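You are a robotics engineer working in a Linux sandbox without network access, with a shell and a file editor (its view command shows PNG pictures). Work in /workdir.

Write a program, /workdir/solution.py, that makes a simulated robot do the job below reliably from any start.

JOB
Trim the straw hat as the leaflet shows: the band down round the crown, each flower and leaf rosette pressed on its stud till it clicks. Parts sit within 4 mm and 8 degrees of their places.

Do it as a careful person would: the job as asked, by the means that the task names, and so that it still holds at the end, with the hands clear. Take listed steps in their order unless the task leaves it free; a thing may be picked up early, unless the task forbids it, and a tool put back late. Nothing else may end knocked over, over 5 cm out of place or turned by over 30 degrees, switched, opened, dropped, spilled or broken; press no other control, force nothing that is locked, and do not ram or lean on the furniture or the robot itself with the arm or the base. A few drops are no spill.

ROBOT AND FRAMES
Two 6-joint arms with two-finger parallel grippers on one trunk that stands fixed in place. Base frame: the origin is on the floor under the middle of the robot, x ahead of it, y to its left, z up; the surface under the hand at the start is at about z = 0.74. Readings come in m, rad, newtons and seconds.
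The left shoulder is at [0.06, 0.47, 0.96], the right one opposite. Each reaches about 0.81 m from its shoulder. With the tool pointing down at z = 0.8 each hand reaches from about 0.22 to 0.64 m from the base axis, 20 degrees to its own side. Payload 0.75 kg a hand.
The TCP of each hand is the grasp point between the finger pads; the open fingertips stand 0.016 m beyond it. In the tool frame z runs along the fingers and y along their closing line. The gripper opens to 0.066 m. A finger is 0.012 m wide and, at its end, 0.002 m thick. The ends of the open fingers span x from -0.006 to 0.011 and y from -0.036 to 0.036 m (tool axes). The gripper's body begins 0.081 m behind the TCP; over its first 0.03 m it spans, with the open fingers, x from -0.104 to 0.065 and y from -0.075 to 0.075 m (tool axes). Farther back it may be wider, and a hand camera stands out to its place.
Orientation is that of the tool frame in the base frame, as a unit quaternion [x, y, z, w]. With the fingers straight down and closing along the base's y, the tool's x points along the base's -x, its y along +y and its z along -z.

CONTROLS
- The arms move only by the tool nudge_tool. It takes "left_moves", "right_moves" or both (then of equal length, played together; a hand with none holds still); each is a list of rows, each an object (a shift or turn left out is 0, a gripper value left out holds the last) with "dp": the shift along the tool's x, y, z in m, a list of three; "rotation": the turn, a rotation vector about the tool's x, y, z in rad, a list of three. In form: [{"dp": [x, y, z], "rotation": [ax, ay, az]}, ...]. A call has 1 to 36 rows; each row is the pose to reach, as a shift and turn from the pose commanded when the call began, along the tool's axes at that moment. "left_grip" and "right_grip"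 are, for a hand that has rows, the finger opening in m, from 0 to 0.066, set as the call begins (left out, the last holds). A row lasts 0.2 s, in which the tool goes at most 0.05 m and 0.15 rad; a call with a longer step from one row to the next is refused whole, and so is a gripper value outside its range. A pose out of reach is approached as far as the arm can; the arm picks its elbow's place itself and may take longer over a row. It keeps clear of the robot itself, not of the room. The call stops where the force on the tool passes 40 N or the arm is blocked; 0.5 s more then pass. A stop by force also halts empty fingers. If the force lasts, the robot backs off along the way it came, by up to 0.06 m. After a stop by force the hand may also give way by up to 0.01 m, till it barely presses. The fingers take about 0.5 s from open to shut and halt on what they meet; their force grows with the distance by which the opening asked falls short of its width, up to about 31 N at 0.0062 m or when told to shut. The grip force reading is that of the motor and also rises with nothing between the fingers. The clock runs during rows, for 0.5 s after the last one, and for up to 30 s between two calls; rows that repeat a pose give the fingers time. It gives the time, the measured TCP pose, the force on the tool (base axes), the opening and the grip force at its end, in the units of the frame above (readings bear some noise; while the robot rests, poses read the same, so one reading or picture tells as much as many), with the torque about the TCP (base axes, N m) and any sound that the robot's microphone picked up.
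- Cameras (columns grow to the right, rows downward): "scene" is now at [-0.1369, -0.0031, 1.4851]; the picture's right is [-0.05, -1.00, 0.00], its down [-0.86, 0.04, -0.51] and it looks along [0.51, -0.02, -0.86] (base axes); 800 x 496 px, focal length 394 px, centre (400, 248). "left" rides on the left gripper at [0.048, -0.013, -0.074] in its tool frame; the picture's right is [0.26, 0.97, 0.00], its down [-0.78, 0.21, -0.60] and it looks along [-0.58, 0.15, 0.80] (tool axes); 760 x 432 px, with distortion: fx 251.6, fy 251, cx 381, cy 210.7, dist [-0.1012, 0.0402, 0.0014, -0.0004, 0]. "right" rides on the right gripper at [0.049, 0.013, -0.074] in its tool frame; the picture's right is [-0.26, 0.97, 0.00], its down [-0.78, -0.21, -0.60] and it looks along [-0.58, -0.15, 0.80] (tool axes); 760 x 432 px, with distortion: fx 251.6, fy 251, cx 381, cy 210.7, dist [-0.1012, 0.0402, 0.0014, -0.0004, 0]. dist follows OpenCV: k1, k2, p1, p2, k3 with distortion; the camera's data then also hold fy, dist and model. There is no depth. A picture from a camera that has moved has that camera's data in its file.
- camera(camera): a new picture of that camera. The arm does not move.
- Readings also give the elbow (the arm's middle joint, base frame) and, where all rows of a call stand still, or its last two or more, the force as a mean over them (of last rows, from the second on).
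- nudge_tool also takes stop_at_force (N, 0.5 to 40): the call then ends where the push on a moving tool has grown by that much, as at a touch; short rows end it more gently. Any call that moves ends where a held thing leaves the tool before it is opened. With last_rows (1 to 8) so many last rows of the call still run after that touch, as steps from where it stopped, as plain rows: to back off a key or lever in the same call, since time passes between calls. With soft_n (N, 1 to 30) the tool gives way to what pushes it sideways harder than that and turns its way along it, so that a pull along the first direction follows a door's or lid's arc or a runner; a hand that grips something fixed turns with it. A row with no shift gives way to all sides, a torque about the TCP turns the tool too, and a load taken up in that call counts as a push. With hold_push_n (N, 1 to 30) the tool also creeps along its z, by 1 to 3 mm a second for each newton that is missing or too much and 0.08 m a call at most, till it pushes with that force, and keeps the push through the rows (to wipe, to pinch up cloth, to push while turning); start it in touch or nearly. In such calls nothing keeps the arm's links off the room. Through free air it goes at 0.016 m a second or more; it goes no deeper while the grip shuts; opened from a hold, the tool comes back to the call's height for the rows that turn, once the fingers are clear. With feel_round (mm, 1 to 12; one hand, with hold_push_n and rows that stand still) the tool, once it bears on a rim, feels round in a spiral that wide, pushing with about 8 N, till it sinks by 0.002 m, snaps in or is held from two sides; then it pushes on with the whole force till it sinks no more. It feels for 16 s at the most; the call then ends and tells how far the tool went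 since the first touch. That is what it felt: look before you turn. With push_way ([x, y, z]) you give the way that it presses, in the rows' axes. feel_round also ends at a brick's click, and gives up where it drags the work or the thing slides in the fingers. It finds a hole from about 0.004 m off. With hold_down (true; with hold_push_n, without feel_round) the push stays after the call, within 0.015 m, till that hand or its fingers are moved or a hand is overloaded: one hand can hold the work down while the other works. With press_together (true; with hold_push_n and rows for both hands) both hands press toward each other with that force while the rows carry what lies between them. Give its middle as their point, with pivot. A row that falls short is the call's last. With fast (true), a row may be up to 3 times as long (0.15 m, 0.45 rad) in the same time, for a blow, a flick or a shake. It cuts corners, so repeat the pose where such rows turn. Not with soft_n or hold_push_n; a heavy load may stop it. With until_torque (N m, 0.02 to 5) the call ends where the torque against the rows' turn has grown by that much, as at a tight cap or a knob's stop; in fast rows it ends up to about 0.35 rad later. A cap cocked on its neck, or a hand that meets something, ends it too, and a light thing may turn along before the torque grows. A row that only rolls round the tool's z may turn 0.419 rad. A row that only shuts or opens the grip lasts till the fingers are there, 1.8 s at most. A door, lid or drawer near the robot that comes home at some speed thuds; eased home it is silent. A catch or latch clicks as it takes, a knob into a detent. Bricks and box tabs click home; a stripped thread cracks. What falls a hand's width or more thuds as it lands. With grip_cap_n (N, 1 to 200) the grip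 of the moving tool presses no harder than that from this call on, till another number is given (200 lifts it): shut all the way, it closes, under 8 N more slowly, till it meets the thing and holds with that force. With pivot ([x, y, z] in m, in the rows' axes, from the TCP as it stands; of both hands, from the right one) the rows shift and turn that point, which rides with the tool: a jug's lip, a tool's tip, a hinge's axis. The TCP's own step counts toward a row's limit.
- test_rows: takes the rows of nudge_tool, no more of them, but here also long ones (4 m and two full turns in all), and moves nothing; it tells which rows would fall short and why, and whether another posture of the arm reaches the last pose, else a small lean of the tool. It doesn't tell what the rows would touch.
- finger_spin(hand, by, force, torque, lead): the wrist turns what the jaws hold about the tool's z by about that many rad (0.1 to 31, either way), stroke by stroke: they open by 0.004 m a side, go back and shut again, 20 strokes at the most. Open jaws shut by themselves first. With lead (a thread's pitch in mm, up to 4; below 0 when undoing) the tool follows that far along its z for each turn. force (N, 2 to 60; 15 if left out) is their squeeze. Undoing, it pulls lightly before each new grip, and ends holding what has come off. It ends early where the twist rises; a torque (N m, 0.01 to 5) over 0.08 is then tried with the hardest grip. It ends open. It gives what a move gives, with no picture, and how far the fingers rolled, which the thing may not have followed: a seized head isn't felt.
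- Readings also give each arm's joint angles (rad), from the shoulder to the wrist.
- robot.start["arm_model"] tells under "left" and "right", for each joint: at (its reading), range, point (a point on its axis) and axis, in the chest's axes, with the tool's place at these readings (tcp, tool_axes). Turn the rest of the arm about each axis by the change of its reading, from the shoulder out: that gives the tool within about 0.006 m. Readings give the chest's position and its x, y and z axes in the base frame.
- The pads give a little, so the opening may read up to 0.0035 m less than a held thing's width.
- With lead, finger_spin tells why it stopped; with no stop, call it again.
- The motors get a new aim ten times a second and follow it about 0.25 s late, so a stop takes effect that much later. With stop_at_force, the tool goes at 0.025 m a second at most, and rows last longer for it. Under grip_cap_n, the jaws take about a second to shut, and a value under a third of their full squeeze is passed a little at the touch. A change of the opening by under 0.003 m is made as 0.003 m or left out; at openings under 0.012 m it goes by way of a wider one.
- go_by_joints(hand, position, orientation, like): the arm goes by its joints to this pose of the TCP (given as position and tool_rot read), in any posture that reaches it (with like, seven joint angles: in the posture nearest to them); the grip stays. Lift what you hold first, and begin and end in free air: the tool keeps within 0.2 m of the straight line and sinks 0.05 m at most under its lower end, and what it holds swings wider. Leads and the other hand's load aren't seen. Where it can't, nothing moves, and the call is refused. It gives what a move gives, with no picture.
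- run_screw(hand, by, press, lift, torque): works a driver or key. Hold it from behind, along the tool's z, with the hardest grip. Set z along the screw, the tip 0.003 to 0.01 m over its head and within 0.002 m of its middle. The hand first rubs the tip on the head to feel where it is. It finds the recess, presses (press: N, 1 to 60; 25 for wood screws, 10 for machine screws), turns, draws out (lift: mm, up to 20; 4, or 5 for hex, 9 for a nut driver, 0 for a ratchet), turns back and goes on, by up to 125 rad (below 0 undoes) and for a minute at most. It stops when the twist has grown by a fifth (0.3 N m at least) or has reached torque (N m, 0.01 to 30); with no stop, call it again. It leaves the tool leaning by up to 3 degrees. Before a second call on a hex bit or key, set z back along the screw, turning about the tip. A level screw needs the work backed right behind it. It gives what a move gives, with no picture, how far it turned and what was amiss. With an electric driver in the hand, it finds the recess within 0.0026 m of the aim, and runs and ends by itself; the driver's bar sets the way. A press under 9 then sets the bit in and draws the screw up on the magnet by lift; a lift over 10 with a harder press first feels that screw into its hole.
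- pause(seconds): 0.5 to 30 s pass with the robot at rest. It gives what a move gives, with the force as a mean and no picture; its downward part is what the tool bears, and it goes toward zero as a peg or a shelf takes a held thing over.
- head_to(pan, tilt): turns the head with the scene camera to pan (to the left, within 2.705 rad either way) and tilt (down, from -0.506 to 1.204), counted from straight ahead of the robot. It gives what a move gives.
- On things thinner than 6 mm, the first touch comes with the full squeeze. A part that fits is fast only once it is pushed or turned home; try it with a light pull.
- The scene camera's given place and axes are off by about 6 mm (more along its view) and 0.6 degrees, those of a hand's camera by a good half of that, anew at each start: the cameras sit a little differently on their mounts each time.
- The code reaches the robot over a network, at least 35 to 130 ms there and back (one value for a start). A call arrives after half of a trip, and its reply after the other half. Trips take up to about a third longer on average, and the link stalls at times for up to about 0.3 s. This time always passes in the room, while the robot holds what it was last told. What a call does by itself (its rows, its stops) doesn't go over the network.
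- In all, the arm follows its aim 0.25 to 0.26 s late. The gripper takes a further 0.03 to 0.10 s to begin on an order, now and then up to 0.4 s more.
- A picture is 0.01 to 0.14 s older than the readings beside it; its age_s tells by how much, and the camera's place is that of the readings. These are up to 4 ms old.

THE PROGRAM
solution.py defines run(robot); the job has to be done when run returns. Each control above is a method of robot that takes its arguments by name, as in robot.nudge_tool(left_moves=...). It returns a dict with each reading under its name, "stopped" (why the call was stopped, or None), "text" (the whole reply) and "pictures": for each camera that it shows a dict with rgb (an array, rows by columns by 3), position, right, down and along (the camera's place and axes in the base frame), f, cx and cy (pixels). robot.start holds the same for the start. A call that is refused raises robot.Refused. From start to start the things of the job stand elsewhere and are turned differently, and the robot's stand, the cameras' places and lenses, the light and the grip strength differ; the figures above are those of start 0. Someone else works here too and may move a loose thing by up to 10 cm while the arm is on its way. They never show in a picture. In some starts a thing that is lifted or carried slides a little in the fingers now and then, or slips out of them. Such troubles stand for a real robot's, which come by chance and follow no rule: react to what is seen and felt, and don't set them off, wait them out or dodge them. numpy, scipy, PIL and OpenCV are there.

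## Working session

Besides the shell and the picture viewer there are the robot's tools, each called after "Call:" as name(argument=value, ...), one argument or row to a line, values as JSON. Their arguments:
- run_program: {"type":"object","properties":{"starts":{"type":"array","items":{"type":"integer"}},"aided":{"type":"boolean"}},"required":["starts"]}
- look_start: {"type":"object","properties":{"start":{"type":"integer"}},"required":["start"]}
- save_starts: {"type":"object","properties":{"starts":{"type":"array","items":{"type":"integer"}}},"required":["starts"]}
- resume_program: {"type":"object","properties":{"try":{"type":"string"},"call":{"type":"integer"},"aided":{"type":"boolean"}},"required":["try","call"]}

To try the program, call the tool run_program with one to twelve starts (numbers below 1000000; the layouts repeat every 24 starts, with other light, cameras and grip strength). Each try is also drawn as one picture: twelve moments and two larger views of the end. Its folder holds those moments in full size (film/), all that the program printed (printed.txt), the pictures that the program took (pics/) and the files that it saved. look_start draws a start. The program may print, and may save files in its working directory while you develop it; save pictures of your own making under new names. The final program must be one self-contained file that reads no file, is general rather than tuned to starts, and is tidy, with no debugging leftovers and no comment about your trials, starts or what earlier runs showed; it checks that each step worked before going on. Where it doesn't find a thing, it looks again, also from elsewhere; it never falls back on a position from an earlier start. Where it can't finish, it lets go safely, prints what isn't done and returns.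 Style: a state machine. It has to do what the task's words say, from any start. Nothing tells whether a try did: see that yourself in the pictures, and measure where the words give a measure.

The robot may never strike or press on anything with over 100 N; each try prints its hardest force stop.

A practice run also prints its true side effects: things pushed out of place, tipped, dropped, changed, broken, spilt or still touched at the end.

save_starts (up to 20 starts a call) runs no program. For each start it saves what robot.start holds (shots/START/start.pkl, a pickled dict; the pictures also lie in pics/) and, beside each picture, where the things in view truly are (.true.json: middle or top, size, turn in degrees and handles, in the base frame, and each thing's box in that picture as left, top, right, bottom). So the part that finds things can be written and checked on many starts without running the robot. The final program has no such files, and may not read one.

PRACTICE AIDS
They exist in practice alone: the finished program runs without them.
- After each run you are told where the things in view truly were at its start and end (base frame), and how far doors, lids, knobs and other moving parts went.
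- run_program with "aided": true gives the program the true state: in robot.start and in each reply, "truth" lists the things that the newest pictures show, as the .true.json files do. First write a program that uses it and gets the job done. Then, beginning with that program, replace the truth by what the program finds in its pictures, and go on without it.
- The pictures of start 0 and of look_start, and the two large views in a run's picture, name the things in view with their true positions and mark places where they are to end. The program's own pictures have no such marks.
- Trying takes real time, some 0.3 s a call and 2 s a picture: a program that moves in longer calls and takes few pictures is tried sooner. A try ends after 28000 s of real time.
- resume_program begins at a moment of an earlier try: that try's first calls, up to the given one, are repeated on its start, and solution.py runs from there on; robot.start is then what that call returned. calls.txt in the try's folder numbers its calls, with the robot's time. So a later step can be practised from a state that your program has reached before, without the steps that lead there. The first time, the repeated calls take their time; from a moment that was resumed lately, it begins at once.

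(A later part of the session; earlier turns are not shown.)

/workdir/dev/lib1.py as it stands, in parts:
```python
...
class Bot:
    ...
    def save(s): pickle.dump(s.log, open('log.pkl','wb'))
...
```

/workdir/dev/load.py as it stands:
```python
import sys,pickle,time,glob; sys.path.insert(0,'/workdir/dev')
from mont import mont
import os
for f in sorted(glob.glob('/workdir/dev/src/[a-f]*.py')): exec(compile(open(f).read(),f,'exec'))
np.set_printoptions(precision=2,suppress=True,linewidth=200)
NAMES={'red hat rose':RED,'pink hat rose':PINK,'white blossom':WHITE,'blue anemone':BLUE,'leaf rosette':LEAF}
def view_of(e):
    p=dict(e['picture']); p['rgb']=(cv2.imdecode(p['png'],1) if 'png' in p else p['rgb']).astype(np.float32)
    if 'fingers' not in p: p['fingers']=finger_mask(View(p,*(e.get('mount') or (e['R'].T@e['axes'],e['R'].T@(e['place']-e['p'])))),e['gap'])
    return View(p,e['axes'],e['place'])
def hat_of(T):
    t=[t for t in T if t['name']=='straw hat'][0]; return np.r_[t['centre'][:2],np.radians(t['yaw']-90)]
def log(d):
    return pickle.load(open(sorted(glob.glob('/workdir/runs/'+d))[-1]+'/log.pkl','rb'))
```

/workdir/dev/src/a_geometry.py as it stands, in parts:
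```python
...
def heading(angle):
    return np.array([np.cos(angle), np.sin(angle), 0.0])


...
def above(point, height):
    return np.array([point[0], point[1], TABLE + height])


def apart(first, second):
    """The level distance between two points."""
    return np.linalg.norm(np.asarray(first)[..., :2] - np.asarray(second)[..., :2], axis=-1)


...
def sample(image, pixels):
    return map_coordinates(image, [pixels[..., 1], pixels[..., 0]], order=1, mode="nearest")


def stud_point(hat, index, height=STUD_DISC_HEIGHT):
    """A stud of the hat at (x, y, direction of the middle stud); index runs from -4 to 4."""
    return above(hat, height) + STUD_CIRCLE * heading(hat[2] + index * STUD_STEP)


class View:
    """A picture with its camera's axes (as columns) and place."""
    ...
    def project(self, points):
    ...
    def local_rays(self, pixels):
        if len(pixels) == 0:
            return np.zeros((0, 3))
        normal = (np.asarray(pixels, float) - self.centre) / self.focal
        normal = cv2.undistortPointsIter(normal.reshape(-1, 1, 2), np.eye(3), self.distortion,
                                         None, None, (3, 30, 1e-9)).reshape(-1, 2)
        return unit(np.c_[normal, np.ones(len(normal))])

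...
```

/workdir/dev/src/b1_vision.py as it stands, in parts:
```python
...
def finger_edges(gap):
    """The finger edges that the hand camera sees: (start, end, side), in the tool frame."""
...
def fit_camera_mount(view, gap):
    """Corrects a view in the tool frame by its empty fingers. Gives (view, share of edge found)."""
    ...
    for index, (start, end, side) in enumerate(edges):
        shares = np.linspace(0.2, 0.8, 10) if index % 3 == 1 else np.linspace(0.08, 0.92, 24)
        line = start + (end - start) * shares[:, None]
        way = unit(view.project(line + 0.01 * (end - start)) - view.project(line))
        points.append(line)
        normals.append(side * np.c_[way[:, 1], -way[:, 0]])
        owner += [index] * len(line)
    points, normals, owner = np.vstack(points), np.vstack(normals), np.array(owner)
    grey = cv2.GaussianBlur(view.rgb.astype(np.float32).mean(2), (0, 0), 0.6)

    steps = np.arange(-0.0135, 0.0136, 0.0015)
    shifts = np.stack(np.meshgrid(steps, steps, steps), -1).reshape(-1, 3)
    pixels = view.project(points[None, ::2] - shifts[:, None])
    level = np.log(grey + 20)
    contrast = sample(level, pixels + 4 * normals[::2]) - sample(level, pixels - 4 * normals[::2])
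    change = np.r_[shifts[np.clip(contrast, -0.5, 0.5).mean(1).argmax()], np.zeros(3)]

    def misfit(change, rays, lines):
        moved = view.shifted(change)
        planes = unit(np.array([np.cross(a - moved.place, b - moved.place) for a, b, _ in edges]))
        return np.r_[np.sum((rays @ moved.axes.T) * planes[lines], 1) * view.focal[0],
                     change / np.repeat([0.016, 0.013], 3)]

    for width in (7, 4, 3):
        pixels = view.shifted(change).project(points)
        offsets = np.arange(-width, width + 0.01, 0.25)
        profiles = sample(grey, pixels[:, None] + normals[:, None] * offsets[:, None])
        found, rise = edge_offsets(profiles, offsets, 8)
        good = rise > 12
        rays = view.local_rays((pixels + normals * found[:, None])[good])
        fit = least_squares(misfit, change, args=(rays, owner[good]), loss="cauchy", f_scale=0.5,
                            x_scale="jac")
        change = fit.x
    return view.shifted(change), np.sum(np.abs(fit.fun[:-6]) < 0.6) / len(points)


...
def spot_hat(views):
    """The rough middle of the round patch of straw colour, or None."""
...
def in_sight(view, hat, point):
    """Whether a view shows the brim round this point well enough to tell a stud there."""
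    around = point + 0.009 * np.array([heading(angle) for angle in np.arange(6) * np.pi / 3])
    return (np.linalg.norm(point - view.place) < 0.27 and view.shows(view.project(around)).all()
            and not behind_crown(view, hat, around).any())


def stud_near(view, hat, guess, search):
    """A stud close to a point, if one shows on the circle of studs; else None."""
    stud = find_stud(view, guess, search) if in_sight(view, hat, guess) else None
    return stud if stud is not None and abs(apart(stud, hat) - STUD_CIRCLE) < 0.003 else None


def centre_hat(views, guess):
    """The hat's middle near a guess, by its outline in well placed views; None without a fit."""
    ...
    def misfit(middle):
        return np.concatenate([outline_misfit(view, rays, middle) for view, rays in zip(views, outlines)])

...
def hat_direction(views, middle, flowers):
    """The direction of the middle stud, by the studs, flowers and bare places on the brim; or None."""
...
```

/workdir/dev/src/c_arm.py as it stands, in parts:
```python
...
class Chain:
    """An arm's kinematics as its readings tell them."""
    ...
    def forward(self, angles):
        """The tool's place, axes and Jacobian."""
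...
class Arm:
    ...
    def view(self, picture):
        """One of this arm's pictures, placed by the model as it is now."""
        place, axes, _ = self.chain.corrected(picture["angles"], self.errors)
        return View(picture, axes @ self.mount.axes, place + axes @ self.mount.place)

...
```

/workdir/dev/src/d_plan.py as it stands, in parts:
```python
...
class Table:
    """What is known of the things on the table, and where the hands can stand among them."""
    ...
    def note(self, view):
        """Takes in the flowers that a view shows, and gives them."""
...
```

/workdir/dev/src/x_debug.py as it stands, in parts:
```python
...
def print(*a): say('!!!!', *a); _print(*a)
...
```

```bash
cd /workdir; cut -c1-220 runs/015_start9/out.txt | head -50; cat dev/src/x_common.py | head -70
```

```text
mount True [1.07 1.   0.94]
mount True [0.98 1.   0.98]
hatfit [1.64 2.91 2.18] [-1.71  2.1  -1.16] [-1, 0]
hatfit [ 0.87 -1.59 -0.37] [-0.23  0.11 -0.14] [0, 1]
hatfit [ 2.28 -1.15  0.41] [ 0.21  0.09 -0.03] [1, 2]
hatfit [ 0.36  0.08 -0.17] [ 0.16  0.07 -0.02] [2, 3, 4]
hatfit [-0.48  0.38 -0.11] [-0.07 -0.01 -0.14] [1, 2, 3]
hatfit [-0.29  0.52  0.02] [ 0.01 -0.06  0.03] [-2, -1, 0]
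[-1.03 -0.44 -0.38  2.49  1.71 -2.75] [ 0.36 -0.09 -0.65 -0.82 -0.32  0.  ]
hatfit [-10.57  -1.81  -0.27] [-0.87 -1.45  1.55] []
hatfit [ 6.16 -0.43  0.3 ] [-0.14  0.02  1.5 ] [4]
hatfit [-0.21  1.34 -0.18] [-0.35 -0.23 -0.05] [3, 4]
hatfit [0.81 0.23 0.74] [-0.02  0.26 -0.03] [2, 3]
hatfit [-0.49 -0.62 -0.43] [ 0.13 -0.09  0.13] [2, 3, 4]
hatfit [-0.19  0.78  0.03] [-0.07 -0.06 -0.01] []
[ 0.78 -0.05  0.16 -1.26  0.02 -4.47] [ 4.76 -1.6   0.16  0.55  0.37 -0.04]
  pic 0 pin hover
stud [0.51 0.08 0.  ]
t=125 down [-0.3 -0.2 -0.3] z [-0.  -0.1] F [-1.  -2.2  1.2] gap 0.0243 0.1   
t=128 grip [-0.7  0.1 -0.4] z [-0.  -0.1] F [-0.9 -2.8  3.5] gap 0.0043 31.3   
  pic 1 pin grip
t=131 turn [ 1.4 -1.8 -1. ] z [-0.2  0. ] F [-2.1 -2.5 -0.4] gap 0.0045 30.5   
  pic 2 turned centre [421. -69. 778.] rel [78.32 85.84 15.04] tilt 0 yaw -162.0 [0.74, 0.817] hat [0.421, -0.069] -162.0
t=135 turn [ 0.8 -2.5  0.4] z [-0.1  0.1] F [-3.3 -2.9  0.8] gap 0.0045 30.6   
  pic 3 turned centre [453. -66. 779.] rel [ 54.78 103.53  14.57] tilt 0 yaw -148.0 [0.74, 0.819] hat [0.453, -0.066] -148.0
wanted [ 0.4  -0.05 -3.66] -119.70422048691765
  pic 4 away centre [454. -64. 778.] rel [ 56.06 105.76 -36.51] tilt 0 yaw -147.0 [0.74, 0.816] hat [0.454, -0.064] -147.0
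  pic 5 pin hover
stud [-0.03 -0.28  0.  ]
t=156 down [-0.4  0.3 -0.4] z [ 6.5 12.5] F [ 2.1  1.3 -2.8] gap 0.0243 0.0   
t=158 grip [-1.5 -0.3 -0.5] z [ 6.3 12.2] F [ 0.4  0.5 -0.3] gap 0.0043 31.6   
  pic 6 pin grip
t=162 turn [-1.6  0.2 -1.6] z [ 2.7 13.7] F [-5.1 -3.3  2.3] gap 0.0046 31.2   
  pic 7 turned centre [475. -66. 778.] rel [ 34.2  113.33  14.4 ] tilt 0 yaw -137.0 [0.74, 0.816] hat [0.475, -0.066] -137.0
t=166 turn [-2.   0.3 -1.5] z [-0.7 13.8] F [-6.1 -2.6  1.7] gap 0.0046 30.9   
  pic 8 turned centre [494. -64. 778.] rel [  9.18 118.04  14.68] tilt 0 yaw -125.0 [0.74, 0.816] hat [0.494, -0.064] -125.0
wanted [ 0.48 -0.06 -3.64] -118.35211024345887
  pic 9 away centre [494. -64. 778.] rel [  5.26 117.94 -35.78] tilt 0 yaw -125.0 [0.74, 0.816] hat [0.494, -0.064] -125.0
  pic 10 pin hover
stud [1.09 0.39 0.  ]
t=183 down [-0.1 -0.6  0.6] z [-0.2 -0.1] F [-1.  -0.7  0.6] gap 0.0237 0.1   
t=185 grip [ 0.2 -0.5  0.5] z [-0.1  0. ] F [-0.3 -0.9  3.8] gap 0.0045 31.0   
  pic 11 pin grip
t=189 turn [ 6.3 -3.5 -0.5] z [-0.1 -0.1] F [2.7 2.1 3. ] gap 0.0045 30.6   
  pic 12 turned centre [485. -58. 778.] rel [115.78 -10.78  14.28] tilt 0 yaw -125.0 [0.74, 0.816] hat [0.485, -0.058] -125.0
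t=193 turn [ 6.7 -3.1 -0.4] z [0.1 0.1] F [4.  3.4 3.2] gap 0.0045 30.5   
  pic 13 turned centre [470. -48. 778.] rel [115.39 -10.75  14.35] tilt 0 yaw -126.0 [0.74, 0.816] hat [0.47, -0.048] -126.0
wanted [ 0.46 -0.04 -3.75] -125.0
  pic 14 away centre [470. -48. 778.] rel [121.08 -13.9  -33.4 ] tilt 0 yaw -126.0 [0.74, 0.816] hat [0.47, -0.048] -126.0
  pic 15 band hover centre [318. 264. 756.] rel [  6.48  87.62 -51.44] tilt 0 yaw -101.0 [0.74, 0.772] hat [0.47, -0.048] -126.0


import pickle
np.set_printoptions(precision=2, suppress=True, linewidth=220)
LOG = []
OUT = open('out.txt', 'w')
def say(*a): print(*a, file=OUT, flush=True)
def thing(rep, name): return [t for t in rep['truth'] if t['name'] == name]
def hat_look(arm, hat, free=range(-4, 5), first=False):
    v = snap(arm, 'cal'); f = fit_hat(v, hat, free, (0.03, 0.1) if first else (0.005, 0.02), 0.014 if first else 0.005)
    if f is None: say('no fit'); return v
    say('hatfit', (f[0].place - v.place) * 1000, np.degrees(logm(f[0].axes @ v.axes.T)), f[2])
    arm.learn(f[0], f[1]); return f[0]
def snap(arm, tag, name=None, near=None):
    v = arm.look(); p, R = arm.pose()
    LOG.append(dict(tag=tag, h=arm.hand, picture=dict(v.picture, rgb=v.rgb.round().clip(0, 255).astype(np.uint8)), axes=v.axes, place=v.place, p=p, R=R, gap=arm.gap, truth=arm.shot.get('truth'), mount=(arm.mount.axes, arm.mount.place)))
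    t = ''
    if name:
        c = thing(arm.shot, name)
        if c:
            c = min(c, key=lambda t: np.linalg.norm(np.array(t['centre']) - (p if near is None else near)))
            t = ('centre', np.array(c['centre']) * 1000, 'rel', (np.array(c['centre']) - p) * 1000, 'tilt', c['tilt'], 'yaw', c['yaw'], c['foot_top_z'])
        hh = thing(arm.shot, 'straw hat')
        if hh: t = tuple(t) + ('hat', hh[0]['centre'][:2], hh[0]['yaw'])
    if t: say('  pic', len(LOG) - 1, tag, *t)
    return v
def state(arm, tag, ref=None):
    p, R = arm.pose(); rep = arm.reply
    extra = [l for l in rep['text'].split('\n') if not l.startswith(('t:', 'left_', 'right_', 'chest', 'head', 'left joints', 'right joints'))]
    say(f"t={rep['t']:.0f}", tag, ((p - (0 if ref is None else ref)) * 1000).round(1), 'z', np.degrees(R[:2, 2]).round(1), 'F', arm.force, 'gap', arm.gap, rep[arm.hand + '_finger_force'], rep['stopped'] or '', extra or '', {k: v for k, v in rep.items() if 'sound' in k} or '')
def true_hat(rep):
    t = thing(rep, 'straw hat')[0]; return np.r_[t['centre'][:2], np.radians(t['yaw'] - 90)]
def park(a): a.travel(np.array([0.35, a.side * 0.5, 0.97]), FINGERS_DOWN)
def best_yaw(a, fn, want, span=2.7):
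    for d in sorted(np.arange(-span, span + 0.01, 0.1), key=abs):
        p, R = fn(want + d)
        if a.posture(p, R) is not None and a.posture(above(p, TRAVEL_HEIGHT), R) is not None and a.posture(p, R)[4] > 0.55: return want + d
def setup(robot, hands=('right',)):
    arms = {h: Arm(robot, h) for h in ('left', 'right')}
    for a in arms.values():
        park(a); say('mount', a.find_mount(), a.gains)
    hat = true_hat(robot.start)
    for h in hands:
        a = arms[h]; home = bearing(a.chain.shoulder[:2] - hat[:2])
        for ang, r, z, lean in [(0, 0.16, 0.17, 0.05), (50, 0.17, 0.12, 0.45), (25, 0.13, 0.125, 0.0), (-30, 0.18, 0.12, 0.3), (-60, 0.15, 0.125, 0.1), (-50, 0.17, 0.115, 0.45), (0, 0.2, 0.115, 0.2), (-15, 0.15, 0.115, 0.35)]:
            d = home - a.side * np.radians(ang); st = best_stance(a, np.zeros(3), above(hat, z) + r * heading(d), fan(d + np.pi, 0.55), lean, 0.066, np.array(hat_posts(hat)))
            if st is None: say('skip view', ang); continue
            a.travel(st.place, st.axes); a.grip(None, 1); hat_look(a, hat, first=not a.sightings)
            if len(a.sightings) == 6: break
        say(np.degrees(a.errors[:6]), a.errors[6:12] * 1000)
        if len(hands) > 1: park(a)
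    return arms, hat

TRACE = []
_send = Arm.send
def send(self, *a, **k):
    r = _send(self, *a, **k); J = self.chain.forward(self.angles)[2]
    TRACE.append(np.r_[self.side, self.reply['t'], self.angles, self.command, J.T @ np.r_[self.force, self.reply[self.hand + '_ft_torque']], self.force, self.chain.lag(self.angles)[0]]); return r
Arm.send = send
def run(robot):
    try: go(robot)
    finally: pickle.dump(LOG, open('log.pkl', 'wb')); np.save('trace.npy', np.array(TRACE))
```

```bash
cd /workdir/dev; cat >> m.py <<'E'
E
cat > m.py <<'E'
from load import *
from PIL import Image
L=log('022_start21'); e=L[159]
s=pickle.load(open('/workdir/shots/21/start.pkl','rb'))
ch=Chain(s,'right'); a0=e['picture']['angles']; a1=np.array([0.915, 0.522, 1.932, -0.016, 0.723, 0.623])
p0,R0,_=ch.forward(a0); p1,R1,_=ch.forward(a1)
tip=e['p']+e['R']@FINGERTIP
rgb=np.array(Image.open('/workdir/runs/023_start21/pics/744_right.png').convert('RGB')).astype(np.float32)
v=view_of(e); pic=dict(v.picture,rgb=rgb)
w=View(pic,R1@R0.T@v.axes,v.place+(p1+R1@e['mount'][1])-(p0+R0@e['mount'][1]))
im=cv2.resize(255*(rgb/255)**0.6,None,fx=4,fy=4,interpolation=cv2.INTER_CUBIC)
def dot(P,c):
    for q in w.project(P): cv2.circle(im,tuple(((q+0.5)*4).round().astype(int)),1,c,-1)
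circ=np.array([heading(a) for a in np.arange(0,6.28,0.2)])
for k in (3,4): dot(stud_point(e['hat'],k)+0.007*circ,(255,0,0))
circ=np.array([heading(a) for a in np.arange(0,6.28,0.02)])
dot(above(e['hat'],0.002)+0.15*circ,(255,0,0)); dot(above(e['hat'],0.036)+0.0885*circ,(0,255,0)); dot(above(e['hat'],0.072)+0.083*circ,(0,255,0))
Image.fromarray(im[250:1728,900:2400].clip(0,255).astype(np.uint8)).save('/tmp/a.png')
E
rm /tmp/a.png; python m.py
```

```text
(no output)
```

View /tmp/a.png

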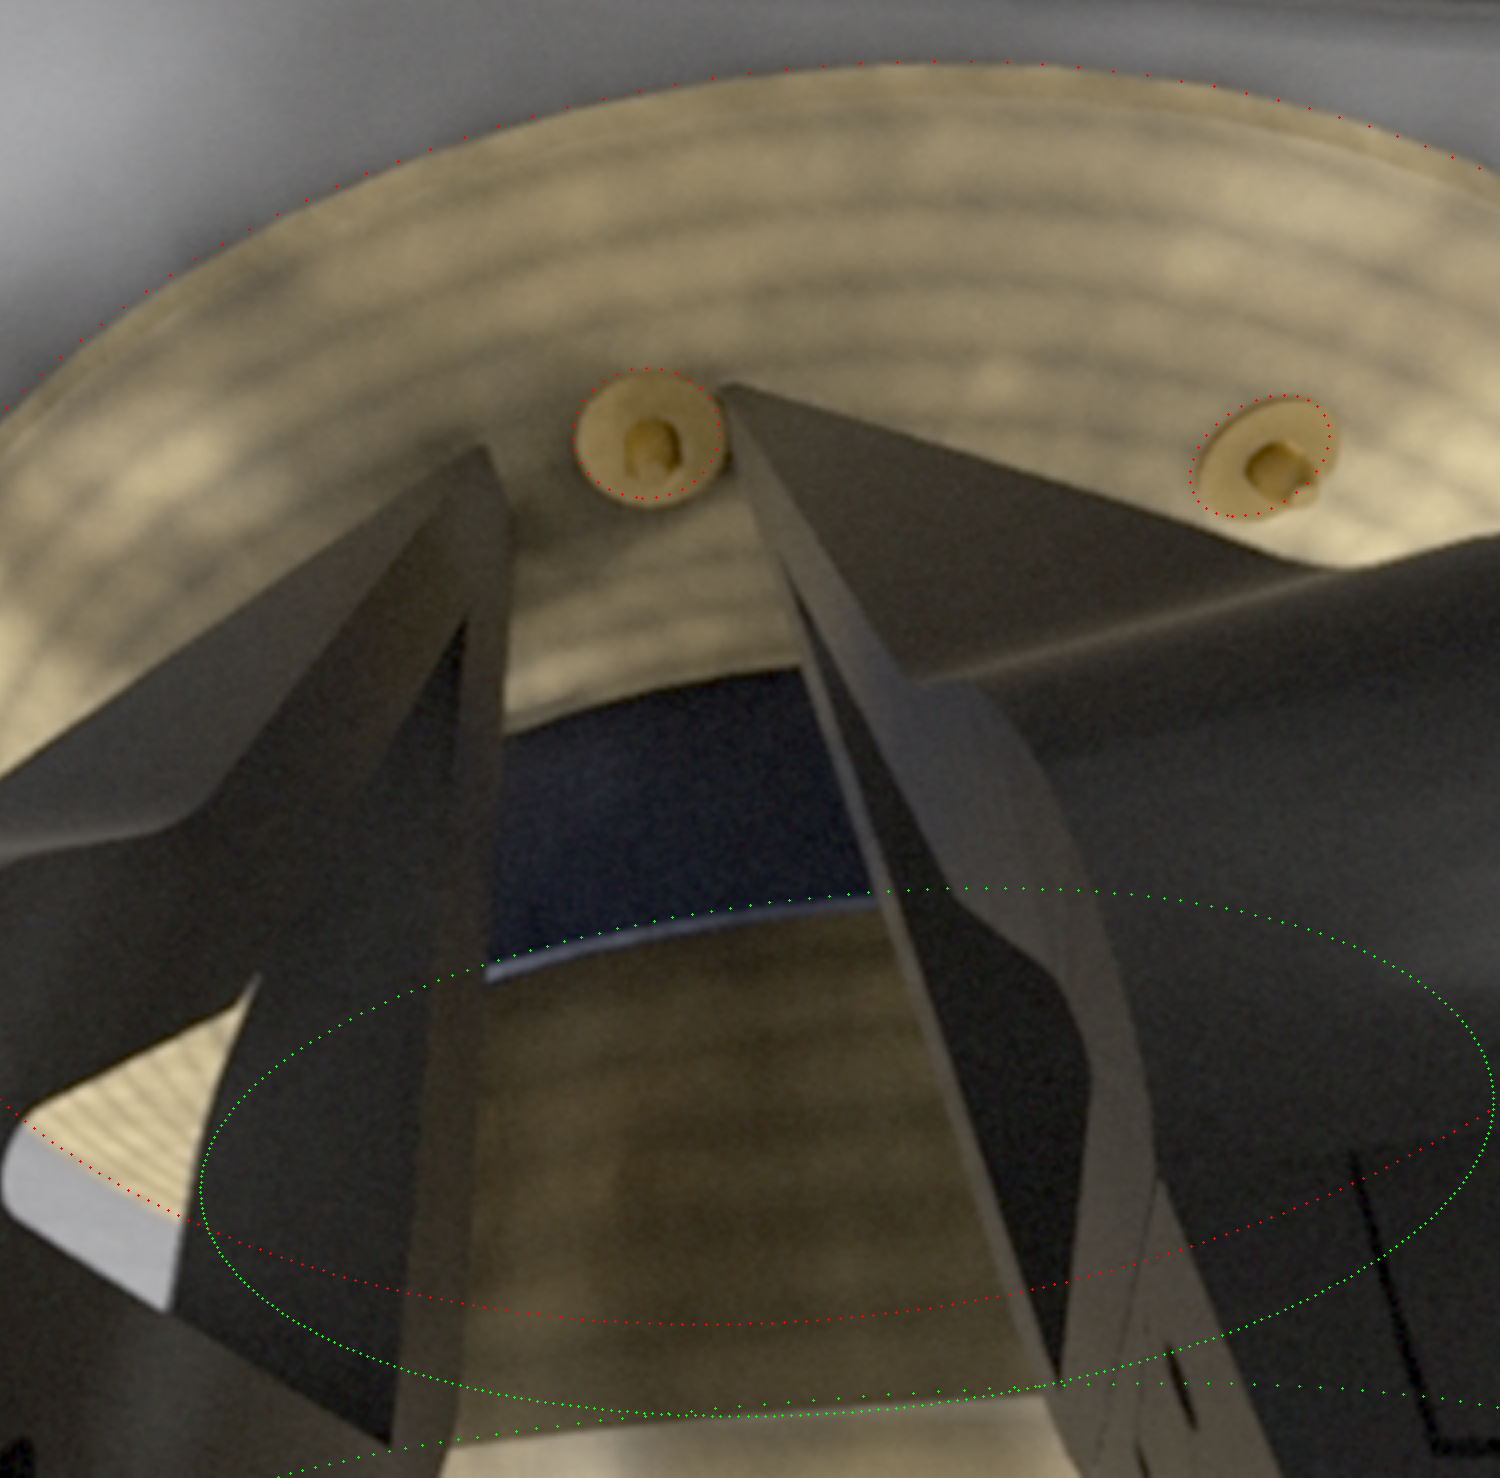

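```bash
cd /workdir/dev; cat > m.py <<'E'
from load import *
from PIL import Image
L=log('022_start21')
ims=[]
for i in (5,159,0):
    e=L[i]; v=view_of(e); m=View(v.picture,*e['mount'])
    im=cv2.resize(255*(v.rgb/255)**0.6,None,fx=3,fy=3,interpolation=cv2.INTER_CUBIC)
    for a,b,_ in finger_edges(e['gap']):
        for q in m.project(a+(b-a)*np.linspace(0,1,15)[:,None]): cv2.circle(im,tuple(((q+0.5)*3).round().astype(int)),1,(255,0,0),-1)
    ims.append(im[250:1000,700:1600].clip(0,255).astype(np.uint8)); print(e['h'],e['mount'][1]*1000,e['gap'])
Image.fromarray(np.hstack(ims[:2])).save('/tmp/a.png')
for d in ('022_start0','022_start9','022_start2','022_start11','022_start12','021_start20','021_start21'):
    L=log(d); print(d,L[0]['mount'][1]*1000,L[5]['mount'][1]*1000)
E
rm /tmp/a.png; python m.py
```

```text
right [ 47.49   8.17 -63.44] 0.0659
right [ 47.49   8.17 -63.44] 0.0238
left [ 46.48 -14.71 -70.58] 0.0659
022_start0 [ 50.18 -15.21 -72.81] [ 50.54  10.05 -73.91]
022_start9 [ 47.24 -13.43 -75.21] [ 45.96  13.7  -72.92]
022_start2 [ 51.8  -14.89 -77.74] [ 47.76  11.46 -80.09]
022_start11 [ 46.38 -12.67 -73.47] [ 52.82  11.81 -81.53]
022_start12 [ 48.25 -14.75 -77.26] [ 43.    12.84 -70.7 ]
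021_start20 [ 48.52 -13.44 -70.5 ] [ 51.97  14.55 -76.56]
021_start21 [ 46.47 -14.72 -70.59] [ 47.44   8.16 -63.49]
```

View /tmp/a.png

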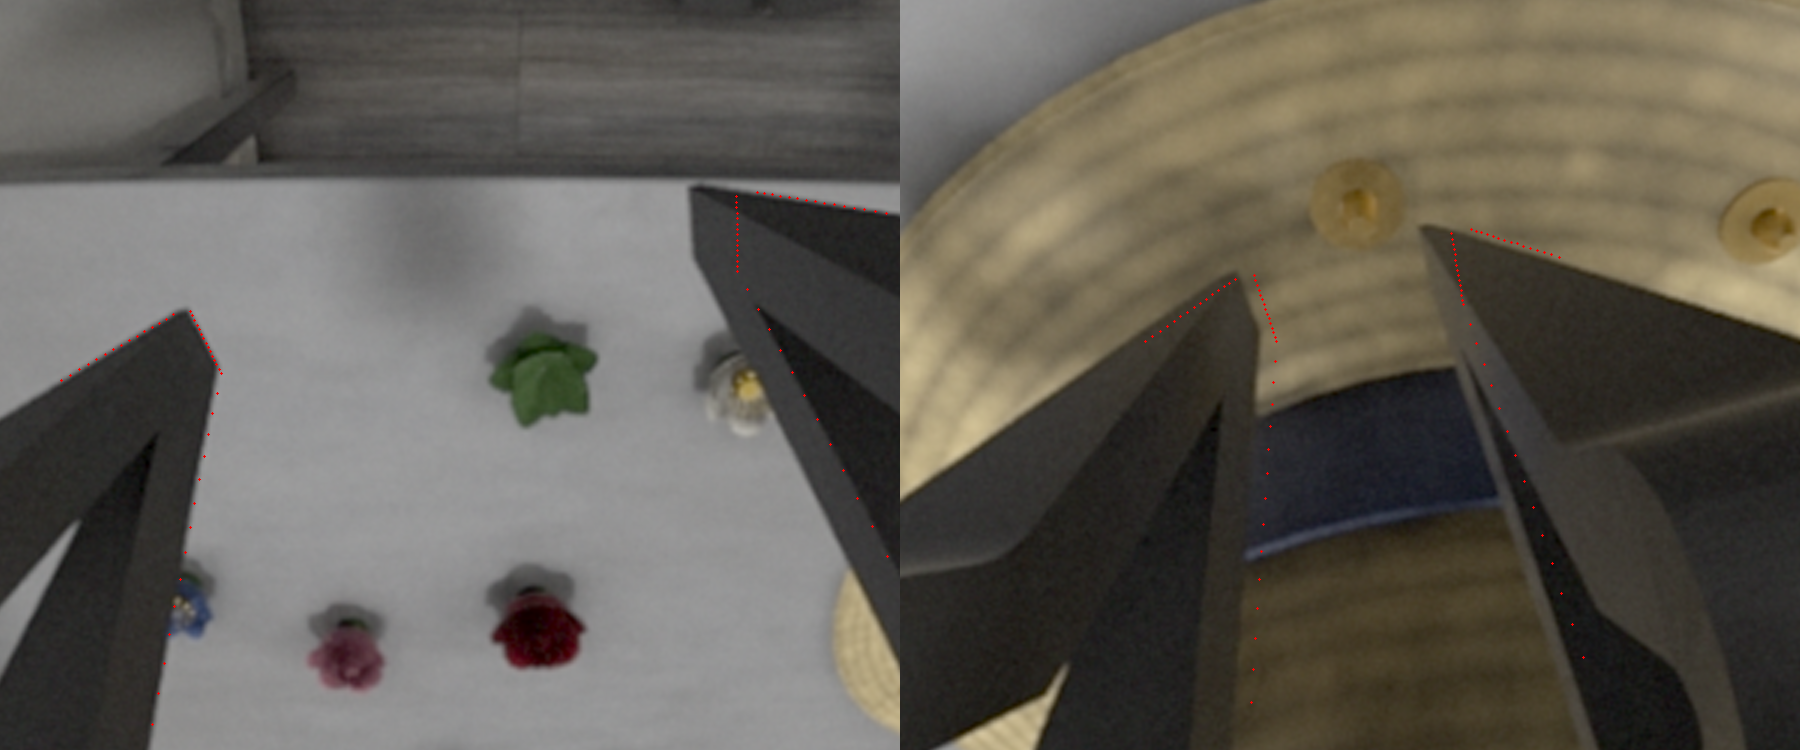

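```bash
cd /workdir/dev; python - <<'E'
import re
p='src/b1_vision.py'; s=open(p).read()
old=s[s.index("    steps = np.arange(-0.0135, 0.0136, 0.0015)"):s.index("    def misfit(change, rays, lines):")]
new='''    table = np.median(sample(grey, view.project(np.mgrid[-0.03:0.02:9j, -0.02:0.02:9j, 0:1].reshape(3, -1).T)))
    background = np.clip((grey / table - 0.55) / 0.2, 0, 1)

    def on_silhouette(pixels, normals):
        return sample(background, pixels + 4 * normals) - sample(background, pixels - 4 * normals)

    steps = np.arange(-0.015, 0.0151, 0.0015)
    shifts = np.stack(np.meshgrid(steps, steps, steps), -1).reshape(-1, 3)
    scores = on_silhouette(view.project(points[None, ::2] - shifts[:, None]), normals[::2]).mean(1)
    change = np.r_[shifts[scores.argmax()], np.zeros(3)]

'''
s=s.replace(old,new)
s=s.replace('''(0, 0), 0.6)

    table = np.median(sample''','''(0, 0), 0.6)
    table = np.median(sample''')
s=s.replace('''        good = rise > 12
        rays = view.local_rays((pixels + normals * found[:, None])[good])
''','''        pixels += normals * found[:, None]
        good = (rise > 12) & (on_silhouette(pixels, normals) > 0.5)
        rays = view.local_rays(pixels[good])
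''')
open(p,'w').write(s)
E
cat > m.py <<'E'
from load import *
for d in ('022_start21','022_start0','022_start9','022_start2','022_start11','022_start12','021_start20'):
    L=log(d); s=pickle.load(open('/workdir/shots/%s/start.pkl'%d.split('start')[1],'rb'))
    for h,ix in (('left',(0,2,3)),('right',(5,7,8))):
        ch=Chain(s,h); o=[]
        for i in ix:
            e=L[i]; v=view_of(e); g=View(v.picture); p,R,_=ch.forward(e['picture']['angles'])
            m,share=fit_camera_mount(View(v.picture,R.T@g.axes,R.T@(g.place-p)),e['gap'])
            o+=[((m.place-e['mount'][1])*1000).round(1),round(float(share),2)]
        print(d,e['h'],*o)
for n in range(24):
    s=pickle.load(open(f'/workdir/shots/{n}/start.pkl','rb')); o=[]
    for h in ('left','right'):
        g=View(s['pictures'][h]); p=np.array(s[h+'_position']); R=Rotation.from_quat(s[h+'_tool_rot']).as_matrix()
        gm=View(g.picture,R.T@g.axes,R.T@(g.place-p)); m,share=fit_camera_mount(gm,s[h+'_finger_gap']); o+=[((m.place-gm.place)*1000).round(1),round(float(share),2)]
    print(n,*o)
E
python m.py
```

```text
022_start21 left [-0.  0. -0.] 0.72 [0. 0. 0.] 0.96 [0.  0.1 0. ] 0.92
022_start21 right [ 2.   4.8 -6.9] 0.77 [ 2.   4.8 -6.8] 0.92 [ 2.   4.8 -7. ] 0.95
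022_start0 left [0. 0. 0.] 0.95 [ 0.  -0.1  0.1] 0.91 [0.1 0.1 0. ] 0.92
022_start0 right [-0.   0.1  0.1] 0.95 [-0.  0.  0.] 0.92 [-0.1 -0.2 -0.4] 1.0
022_start9 left [ 0.1 -0.   0.1] 0.87 [0.3 0.7 1.3] 0.09 [-0.  -0.1  0.1] 0.9
022_start9 right [-0.  -0.2 -0.1] 0.96 [-0.  0.  0.] 0.98 [0.1 0.  0.1] 0.94
022_start2 left [-0.1 -0.  -0.1] 1.0 [-0.1 -0.  -0.1] 0.93 [ 0.   0.2 -0.1] 0.92
022_start2 right [0.1 0.2 0.1] 0.93 [-0.1  0.1 -0.1] 0.84 [-0.   0.1 -0. ] 0.97
022_start11 left [0.1 0.1 0.1] 0.95 [0.1 0.1 0.1] 0.97 [0.2 0.2 0.1] 0.92
022_start11 right [-0.   0.2  0. ] 0.95 [-0.2  0.1 -0.1] 0.94 [-0.1  0.  -0. ] 1.0
022_start12 left [ 0.1 -0.1  0.1] 0.61 [ 0.1 -0.2  0.1] 0.88 [ 0.1 -0.   0.1] 0.97
022_start12 right [-0.2  0.1 -0. ] 0.78 [-0.  0.  0.] 1.0 [ 0.1 -0.1  0.1] 0.84
021_start20 left [0.1 0.1 0.2] 0.98 [0.  0.1 0.2] 0.86 [ 0.1  0.7 -0.4] 0.71
021_start20 right [-0.  -0.2 -0.1] 1.0 [ 0.1 -0.1  0. ] 1.0 [-0.  0.  0.] 0.87
0 [ 2.1 -2.5  1.7] 0.84 [ 1.5 -2.7  0. ] 0.98
1 [ 3.2 -2.4  2.3] 0.93 [-0.6  0.5  3. ] 1.0
2 [ 3.5 -3.1 -3.4] 1.0 [-1.2 -0.9 -6.3] 0.94
3 [-5.2  2.2 -4. ] 0.93 [-4.  -1.8  0.3] 0.93
4 [ 0.2  1.5 -2.7] 0.92 [-2.5 -1.8  2.9] 0.97
5 [-3.3 -4.3 -1.9] 0.75 [ 3.8  2.5 -3.7] 0.98
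6 [ 4.9  0.8 -4.7] 0.9 [0.4 3.9 3. ] 0.94
7 [-2.9  0.1  1.2] 0.95 [ 0.3 -1.3  2.7] 0.97
8 [-3.2 -2.  -1.1] 0.95 [-1.6 -0.4  3.1] 0.97
9 [-0.  -0.8 -0.6] 0.95 [-3.3  0.8  0.8] 0.93
10 [-6.8 -1.3  3.5] 0.97 [ 6.  -3.   0.9] 0.99
11 [-0.7  1.4  1.1] 0.82 [ 4.1 -1.1 -8. ] 1.0
12 [-0.6 -2.3 -2.7] 0.66 [-5.6  0.4  3.4] 0.85
13 [-1.6 -1.6  2.8] 1.0 [ 4.4  0.5 -0.1] 0.98
14 [-3.6  1.2  7.5] 0.95 [-4.6 -3.   5.2] 0.81
15 [1.6 1.3 3.2] 0.97 [-2.   1.8  0. ] 0.98
16 [ 0.  -0.6  6.6] 0.93 [ 1.3  0.9 -2.5] 0.97
17 [ 1.8 -4.  -5.4] 0.97 [0.7 2.8 5.7] 0.98
18 [  2.9  -5.4 -10.1] 0.8 [10.1  3.9 -9.5] 0.95
19 [-1.9  0.8  4.4] 0.78 [-5.1  2.2 -0.5] 0.96
20 [ 1.  -1.   3.8] 0.97 [ 3.   2.2 -2.5] 0.99
21 [-1.5 -0.6  3.9] 1.0 [ 0.7 -0.2  3.7] 0.98
22 [-0.8  1.2 -1.2] 0.94 [-0.7 -2.2 -3.1] 1.0
23 [ 0.2 -3.9 -3. ] 0.91 [ 3.8 -2.4 -3.9] 0.93
```

```bash
cd /workdir/dev; cat > m.py <<'E'
from load import *
def dbg(views, middle, flowers, true):
    hat=np.r_[middle,true]
    for slot in range(-5,7):
        point=stud_point(hat,slot)
        near=[f.kind.name[:3] for f in flowers if apart(f.spot,point)<0.04]
        print('  ',slot,near,''.join('.' if not in_sight(v,hat,point) else 'S' if stud_near(v,hat,point,0.007) is not None else 'o' for v in views))
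for d,a,b in (('022_start2',84,94),('022_start11',137,147),('022_start21',280,290)):
    L=log(d); views=[view_of(e) for e in L[a:b]]; h=hat_of(L[a]['truth']); print(d,[e['h'][0] for e in L[a:b]],h,np.degrees(h[2]))
    mid=centre_hat(views,spot_hat(views)); T=Table(); T.hat=np.r_[mid,0]
    for v in views: T.note(v)
    print(mid,[(f.kind.name[:3],round(apart(f.spot,mid),3)) for f in T.flowers],hat_direction(views,mid,T.flowers))
    dbg(views,mid,T.flowers,h[2])
E
python m.py
```

```text
022_start2 ['r', 'r', 'r', 'r', 'l', 'l', 'l', 'l', 'l', 'l'] [ 0.45 -0.12 -3.86] -221.0
[ 0.45 -0.12] [('pin', np.float64(0.306)), ('red', np.float64(0.242)), ('lea', np.float64(0.314)), ('lea', np.float64(0.17)), ('blu', np.float64(0.159)), ('whi', np.float64(0.193)), ('pin', np.float64(0.303)), ('blu', np.float64(0.085)), ('blu', np.float64(0.086))] None
   -5 [] ..........
   -4 [] ..........
   -3 [] .....S....
   -2 [] .....S.S..
   -1 [] ....SS.S.S
   0 ['blu'] .S.So.S.SS
   1 ['blu'] SS.S..S.S.
   2 [] S..S....S.
   3 [] S.S.....S.
   4 ['blu'] ..S.......
   5 [] ..........
   6 [] ..........
022_start11 ['l', 'l', 'l', 'l', 'r', 'r', 'r', 'r', 'r', 'r'] [ 0.49  0.05 -2.48] -142.0
[0.49 0.05] [('blu', np.float64(0.201)), ('whi', np.float64(0.319)), ('pin', np.float64(0.278)), ('blu', np.float64(0.289))] None
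   -5 [] ..........
   -4 [] ..S.......
   -3 [] S.S.....S.
   -2 [] SS.S....S.
   -1 [] SS.S..S.S.
   0 [] .S.SS.S.SS
   1 [] .....S.S.S
   2 [] .....S.S..
   3 [] .....S....
   4 [] ..........
   5 [] ..........
   6 [] ..........
022_start21 ['r', 'r', 'r', 'r', 'l', 'l', 'l', 'l', 'l', 'l'] [ 0.43 -0.16 -4.29] -246.00000000000003
[ 0.43 -0.15] [('lea', np.float64(0.209)), ('red', np.float64(0.18)), ('whi', np.float64(0.289)), ('blu', np.float64(0.084)), ('blu', np.float64(0.083)), ('blu', np.float64(0.086))] None
   -5 [] ..........
   -4 [] ..........
   -3 [] ..........
   -2 [] .....S....
   -1 ['blu'] ....SS....
   0 [] ....SS..SS
   1 [] .S.SS.SSSS
   2 ['blu'] SS.S..SS..
   3 [] S..S...S..
   4 [] ..S.......
   5 [] ..o.......
   6 [] ..........
```

```bash
cd /workdir/dev; cat > m.py <<'E'
from load import *
for d in ('022_start9','022_start12','021_start20','022_start0'):
    L=log(d); res=[]
    for i,e in enumerate(L):
        if e['tag'] in ('seat_flower','set_down','turn_hat','lower_band') and (L[i-1]['tag']!=e['tag']):
            v=view_of(e); r=''
            for off in ((0,0),(0.03,0),(0,0.05),(-0.06,-0.06),(0.1,0)):
                m=centre_hat([v],e['hat'][:2]+off); r+='N' if m is None else 'o' if apart(m,e['hat'])<0.004 else '?'
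            res.append(e['tag'][:4]+':'+r)
    print(d,*res)
E
python m.py; grep -h "hold" ../runs/022_start9/out.txt ../runs/022_start12/out.txt ../runs/022_start0/out.txt | cut -c1-170 | awk 'NR%3==0' | head -30
```

```text
022_start9 lowe:ooooN turn:ooooo seat:ooooo seat:oooNo set_:ooooo seat:ooooo seat:ooooo seat:oooNo seat:ooooo seat:ooooo seat:ooNNN set_:ooooo seat:oooNo
022_start12 lowe:ooooo seat:ooooo seat:ooooo seat:ooooo seat:oooNN set_:ooooo seat:oooNo seat:????? seat:ooooN seat:ooooo set_:ooooo seat:ooooN
021_start20 lowe:ooooo lowe:ooooo turn:ooooo seat:ooooo seat:ooooo seat:ooooo seat:ooooo seat:ooooo seat:ooooo seat:NNNoN seat:oNoNN set_:ooooo seat:ooooo
022_start0 lowe:ooooo set_:ooooo seat:ooooo set_:ooooo seat:ooooo seat:oooNo seat:ooooo seat:ooooo seat:oooNN turn:ooooo set_:ooooo seat:ooooN set_:ooooo
   hold 117 True gap 0.041 foot-nom [ 0.3 -0.2 -0.5] free [ 0.7 -0.2 -0.8] true (array([0.7, 2.3, 0.3]), 0)
   hold 121 True gap 0.0346 foot-nom [ 0.2 -0.3  0.2] free [-1.6  0.   2.3] true (array([ 2.1, -0.2,  0.5]), 0)
   hold 126 True gap 0.0354 foot-nom [ 4.9  0.3 -1.2] free [ 4.9  0.3 -1.2] true (array([2.3, 3.4, 0.4]), 0)
   hold 130 True gap 0.036 foot-nom [ 1.6  0.3 -0.7] free [ 1.6  0.3 -0.7] true (array([-1.9,  2.9,  0.4]), 0)
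   hold 133 True gap 0.036 foot-nom [ 1.7  0.3 -0.6] free [ 1.8  0.3 -0.8] true (array([-2. ,  2.9,  0.2]), 0)
   hold 137 True gap 0.0358 foot-nom [ 0.8 -0.2 -1.4] free [ 0.6 -0.2 -1.2] true (array([ 1.6, -2.2, -0.6]), 0)
   hold 141 True gap 0.0347 foot-nom [ 1.1  0.2 -0.1] free [0.7 0.2 0.3] true (array([-3.1,  1.6,  1.2]), 0)
   hold 145 True gap 0.0354 foot-nom [-0.3 -0.7 -1.5] free [ 0.1 -0.8 -2. ] true (array([ 0.5, -2.6,  0. ]), 1)
   hold 149 True gap 0.0403 foot-nom [ 0.4 -0.3 -0.5] free [-0.1 -0.2  0. ] true (array([-1. , -3.6, -0.3]), 0)
   hold 154 True gap 0.0414 foot-nom [ 1.2  0.8 -1.4] free [ 1.2  0.8 -1.4] true (array([-2.6,  3.3,  0.1]), 0)
   hold 157 True gap 0.0413 foot-nom [ 1.3  0.9 -1.2] free [ 1.2  0.9 -1.1] true (array([-5.2,  1.2, -0.4]), 0)
   hold 35 True gap 0.0411 foot-nom [ 2.  -0.4 -1.8] free [ 2.1 -0.4 -1.8] true (array([  0.6, -10.9,   0.4]), 0)
   hold 39 True gap 0.0352 foot-nom [-0.2 -0.  -1.6] free [-0.2 -0.  -1.6] true (array([  2. , -14.6,   0.1]), 0)
   hold 43 True gap 0.0357 foot-nom [ 1.2 -0.1 -1.2] free [ 1.2 -0.1 -1.3] true (array([  4.9, -11.6,  -0.5]), 0)
   hold 47 True gap 0.036 foot-nom [ 2.  -0.2 -1.2] free [ 2.  -0.2 -1.2] true (array([ -2.1, -16.3,   0.6]), 0)
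   hold 51 True gap 0.036 foot-nom [ 2.   0.2 -1.8] free [ 2.   0.2 -1.8] true (array([13. ,  0.7, -0.4]), 0)
   hold 55 True gap 0.0358 foot-nom [ 1.5 -0.4 -1.2] free [ 1.3 -0.4 -1.1] true (array([-7.1,  4.5,  0.9]), 0)
   hold 59 True gap 0.0349 foot-nom [ 0.1 -0.2 -1.8] free [ 0.5 -0.3 -2.2] true (array([-10. ,   3.7,  -0.1]), 0)
   hold 63 True gap 0.0358 foot-nom [ 2.3  0.5 -3.5] free [ 1.9  0.5 -3.1] true (array([ 7.1,  3.4, -1.6]), 0)
   hold 67 True gap 0.0408 foot-nom [ 1.4  0.7 -1.7] free [ 1.7  0.7 -2.1] true (array([-8.5,  8.2, -0.8]), 0)
   hold 89 True gap 0.0404 foot-nom [ 1.9 -1.7 -1.2] free [ 1.9 -1.7 -1.2] true (array([ -5. , -10.5,  -0.2]), 0)
   hold 93 True gap 0.039 foot-nom [ 1.8 -1.4 -1.4] free [ 1.2 -1.5 -0.9] true (array([9.7, 0.4, 0. ]), 0)
   hold 224 True gap 0.0352 foot-nom [2.3 0.5 0.3] free [2.3 0.5 0.3] true (array([-3.3, -2.8,  1.3]), 0)
   hold 228 True gap 0.0359 foot-nom [ 1.3 -0.3 -1.8] free [ 1.3 -0.3 -1.8] true (array([-5.7,  2.7, -0.1]), 0)
   hold 395 True gap 0.0356 foot-nom [ 0.2  0.5 -1.5] free [ 0.6  0.5 -1.9] true (array([-6.1, -7.1, -0.6]), 0)
   hold 399 True gap 0.0361 foot-nom [ 1.  -0.6 -1.3] free [ 1.4 -0.6 -1.7] true (array([2.5, 5.3, 1. ]), 0)
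   hold 403 True gap 0.035 foot-nom [1.2 0.2 0.1] free [0.8 0.1 0.4] true (array([-4.6, -8.2,  1. ]), 0)
   hold 407 True gap 0.0356 foot-nom [ 1.7 -0.1 -2. ] free [ 1.8 -0.2 -2.1] true (array([ 4.4,  5.6, -0.1]), 0)
   hold 411 True gap 0.0396 foot-nom [ 2.5  1.5 -1.1] free [ 3.6  1.4 -2. ] true (array([ 6.6,  3.8, -0.1]), 0)
   hold 425 True gap 0.0407 foot-nom [ 1.7  0.1 -2.7] free [ 2.1  0.  -3.1] true (array([ 1.2,  6.2, -1.3]), 0)
```

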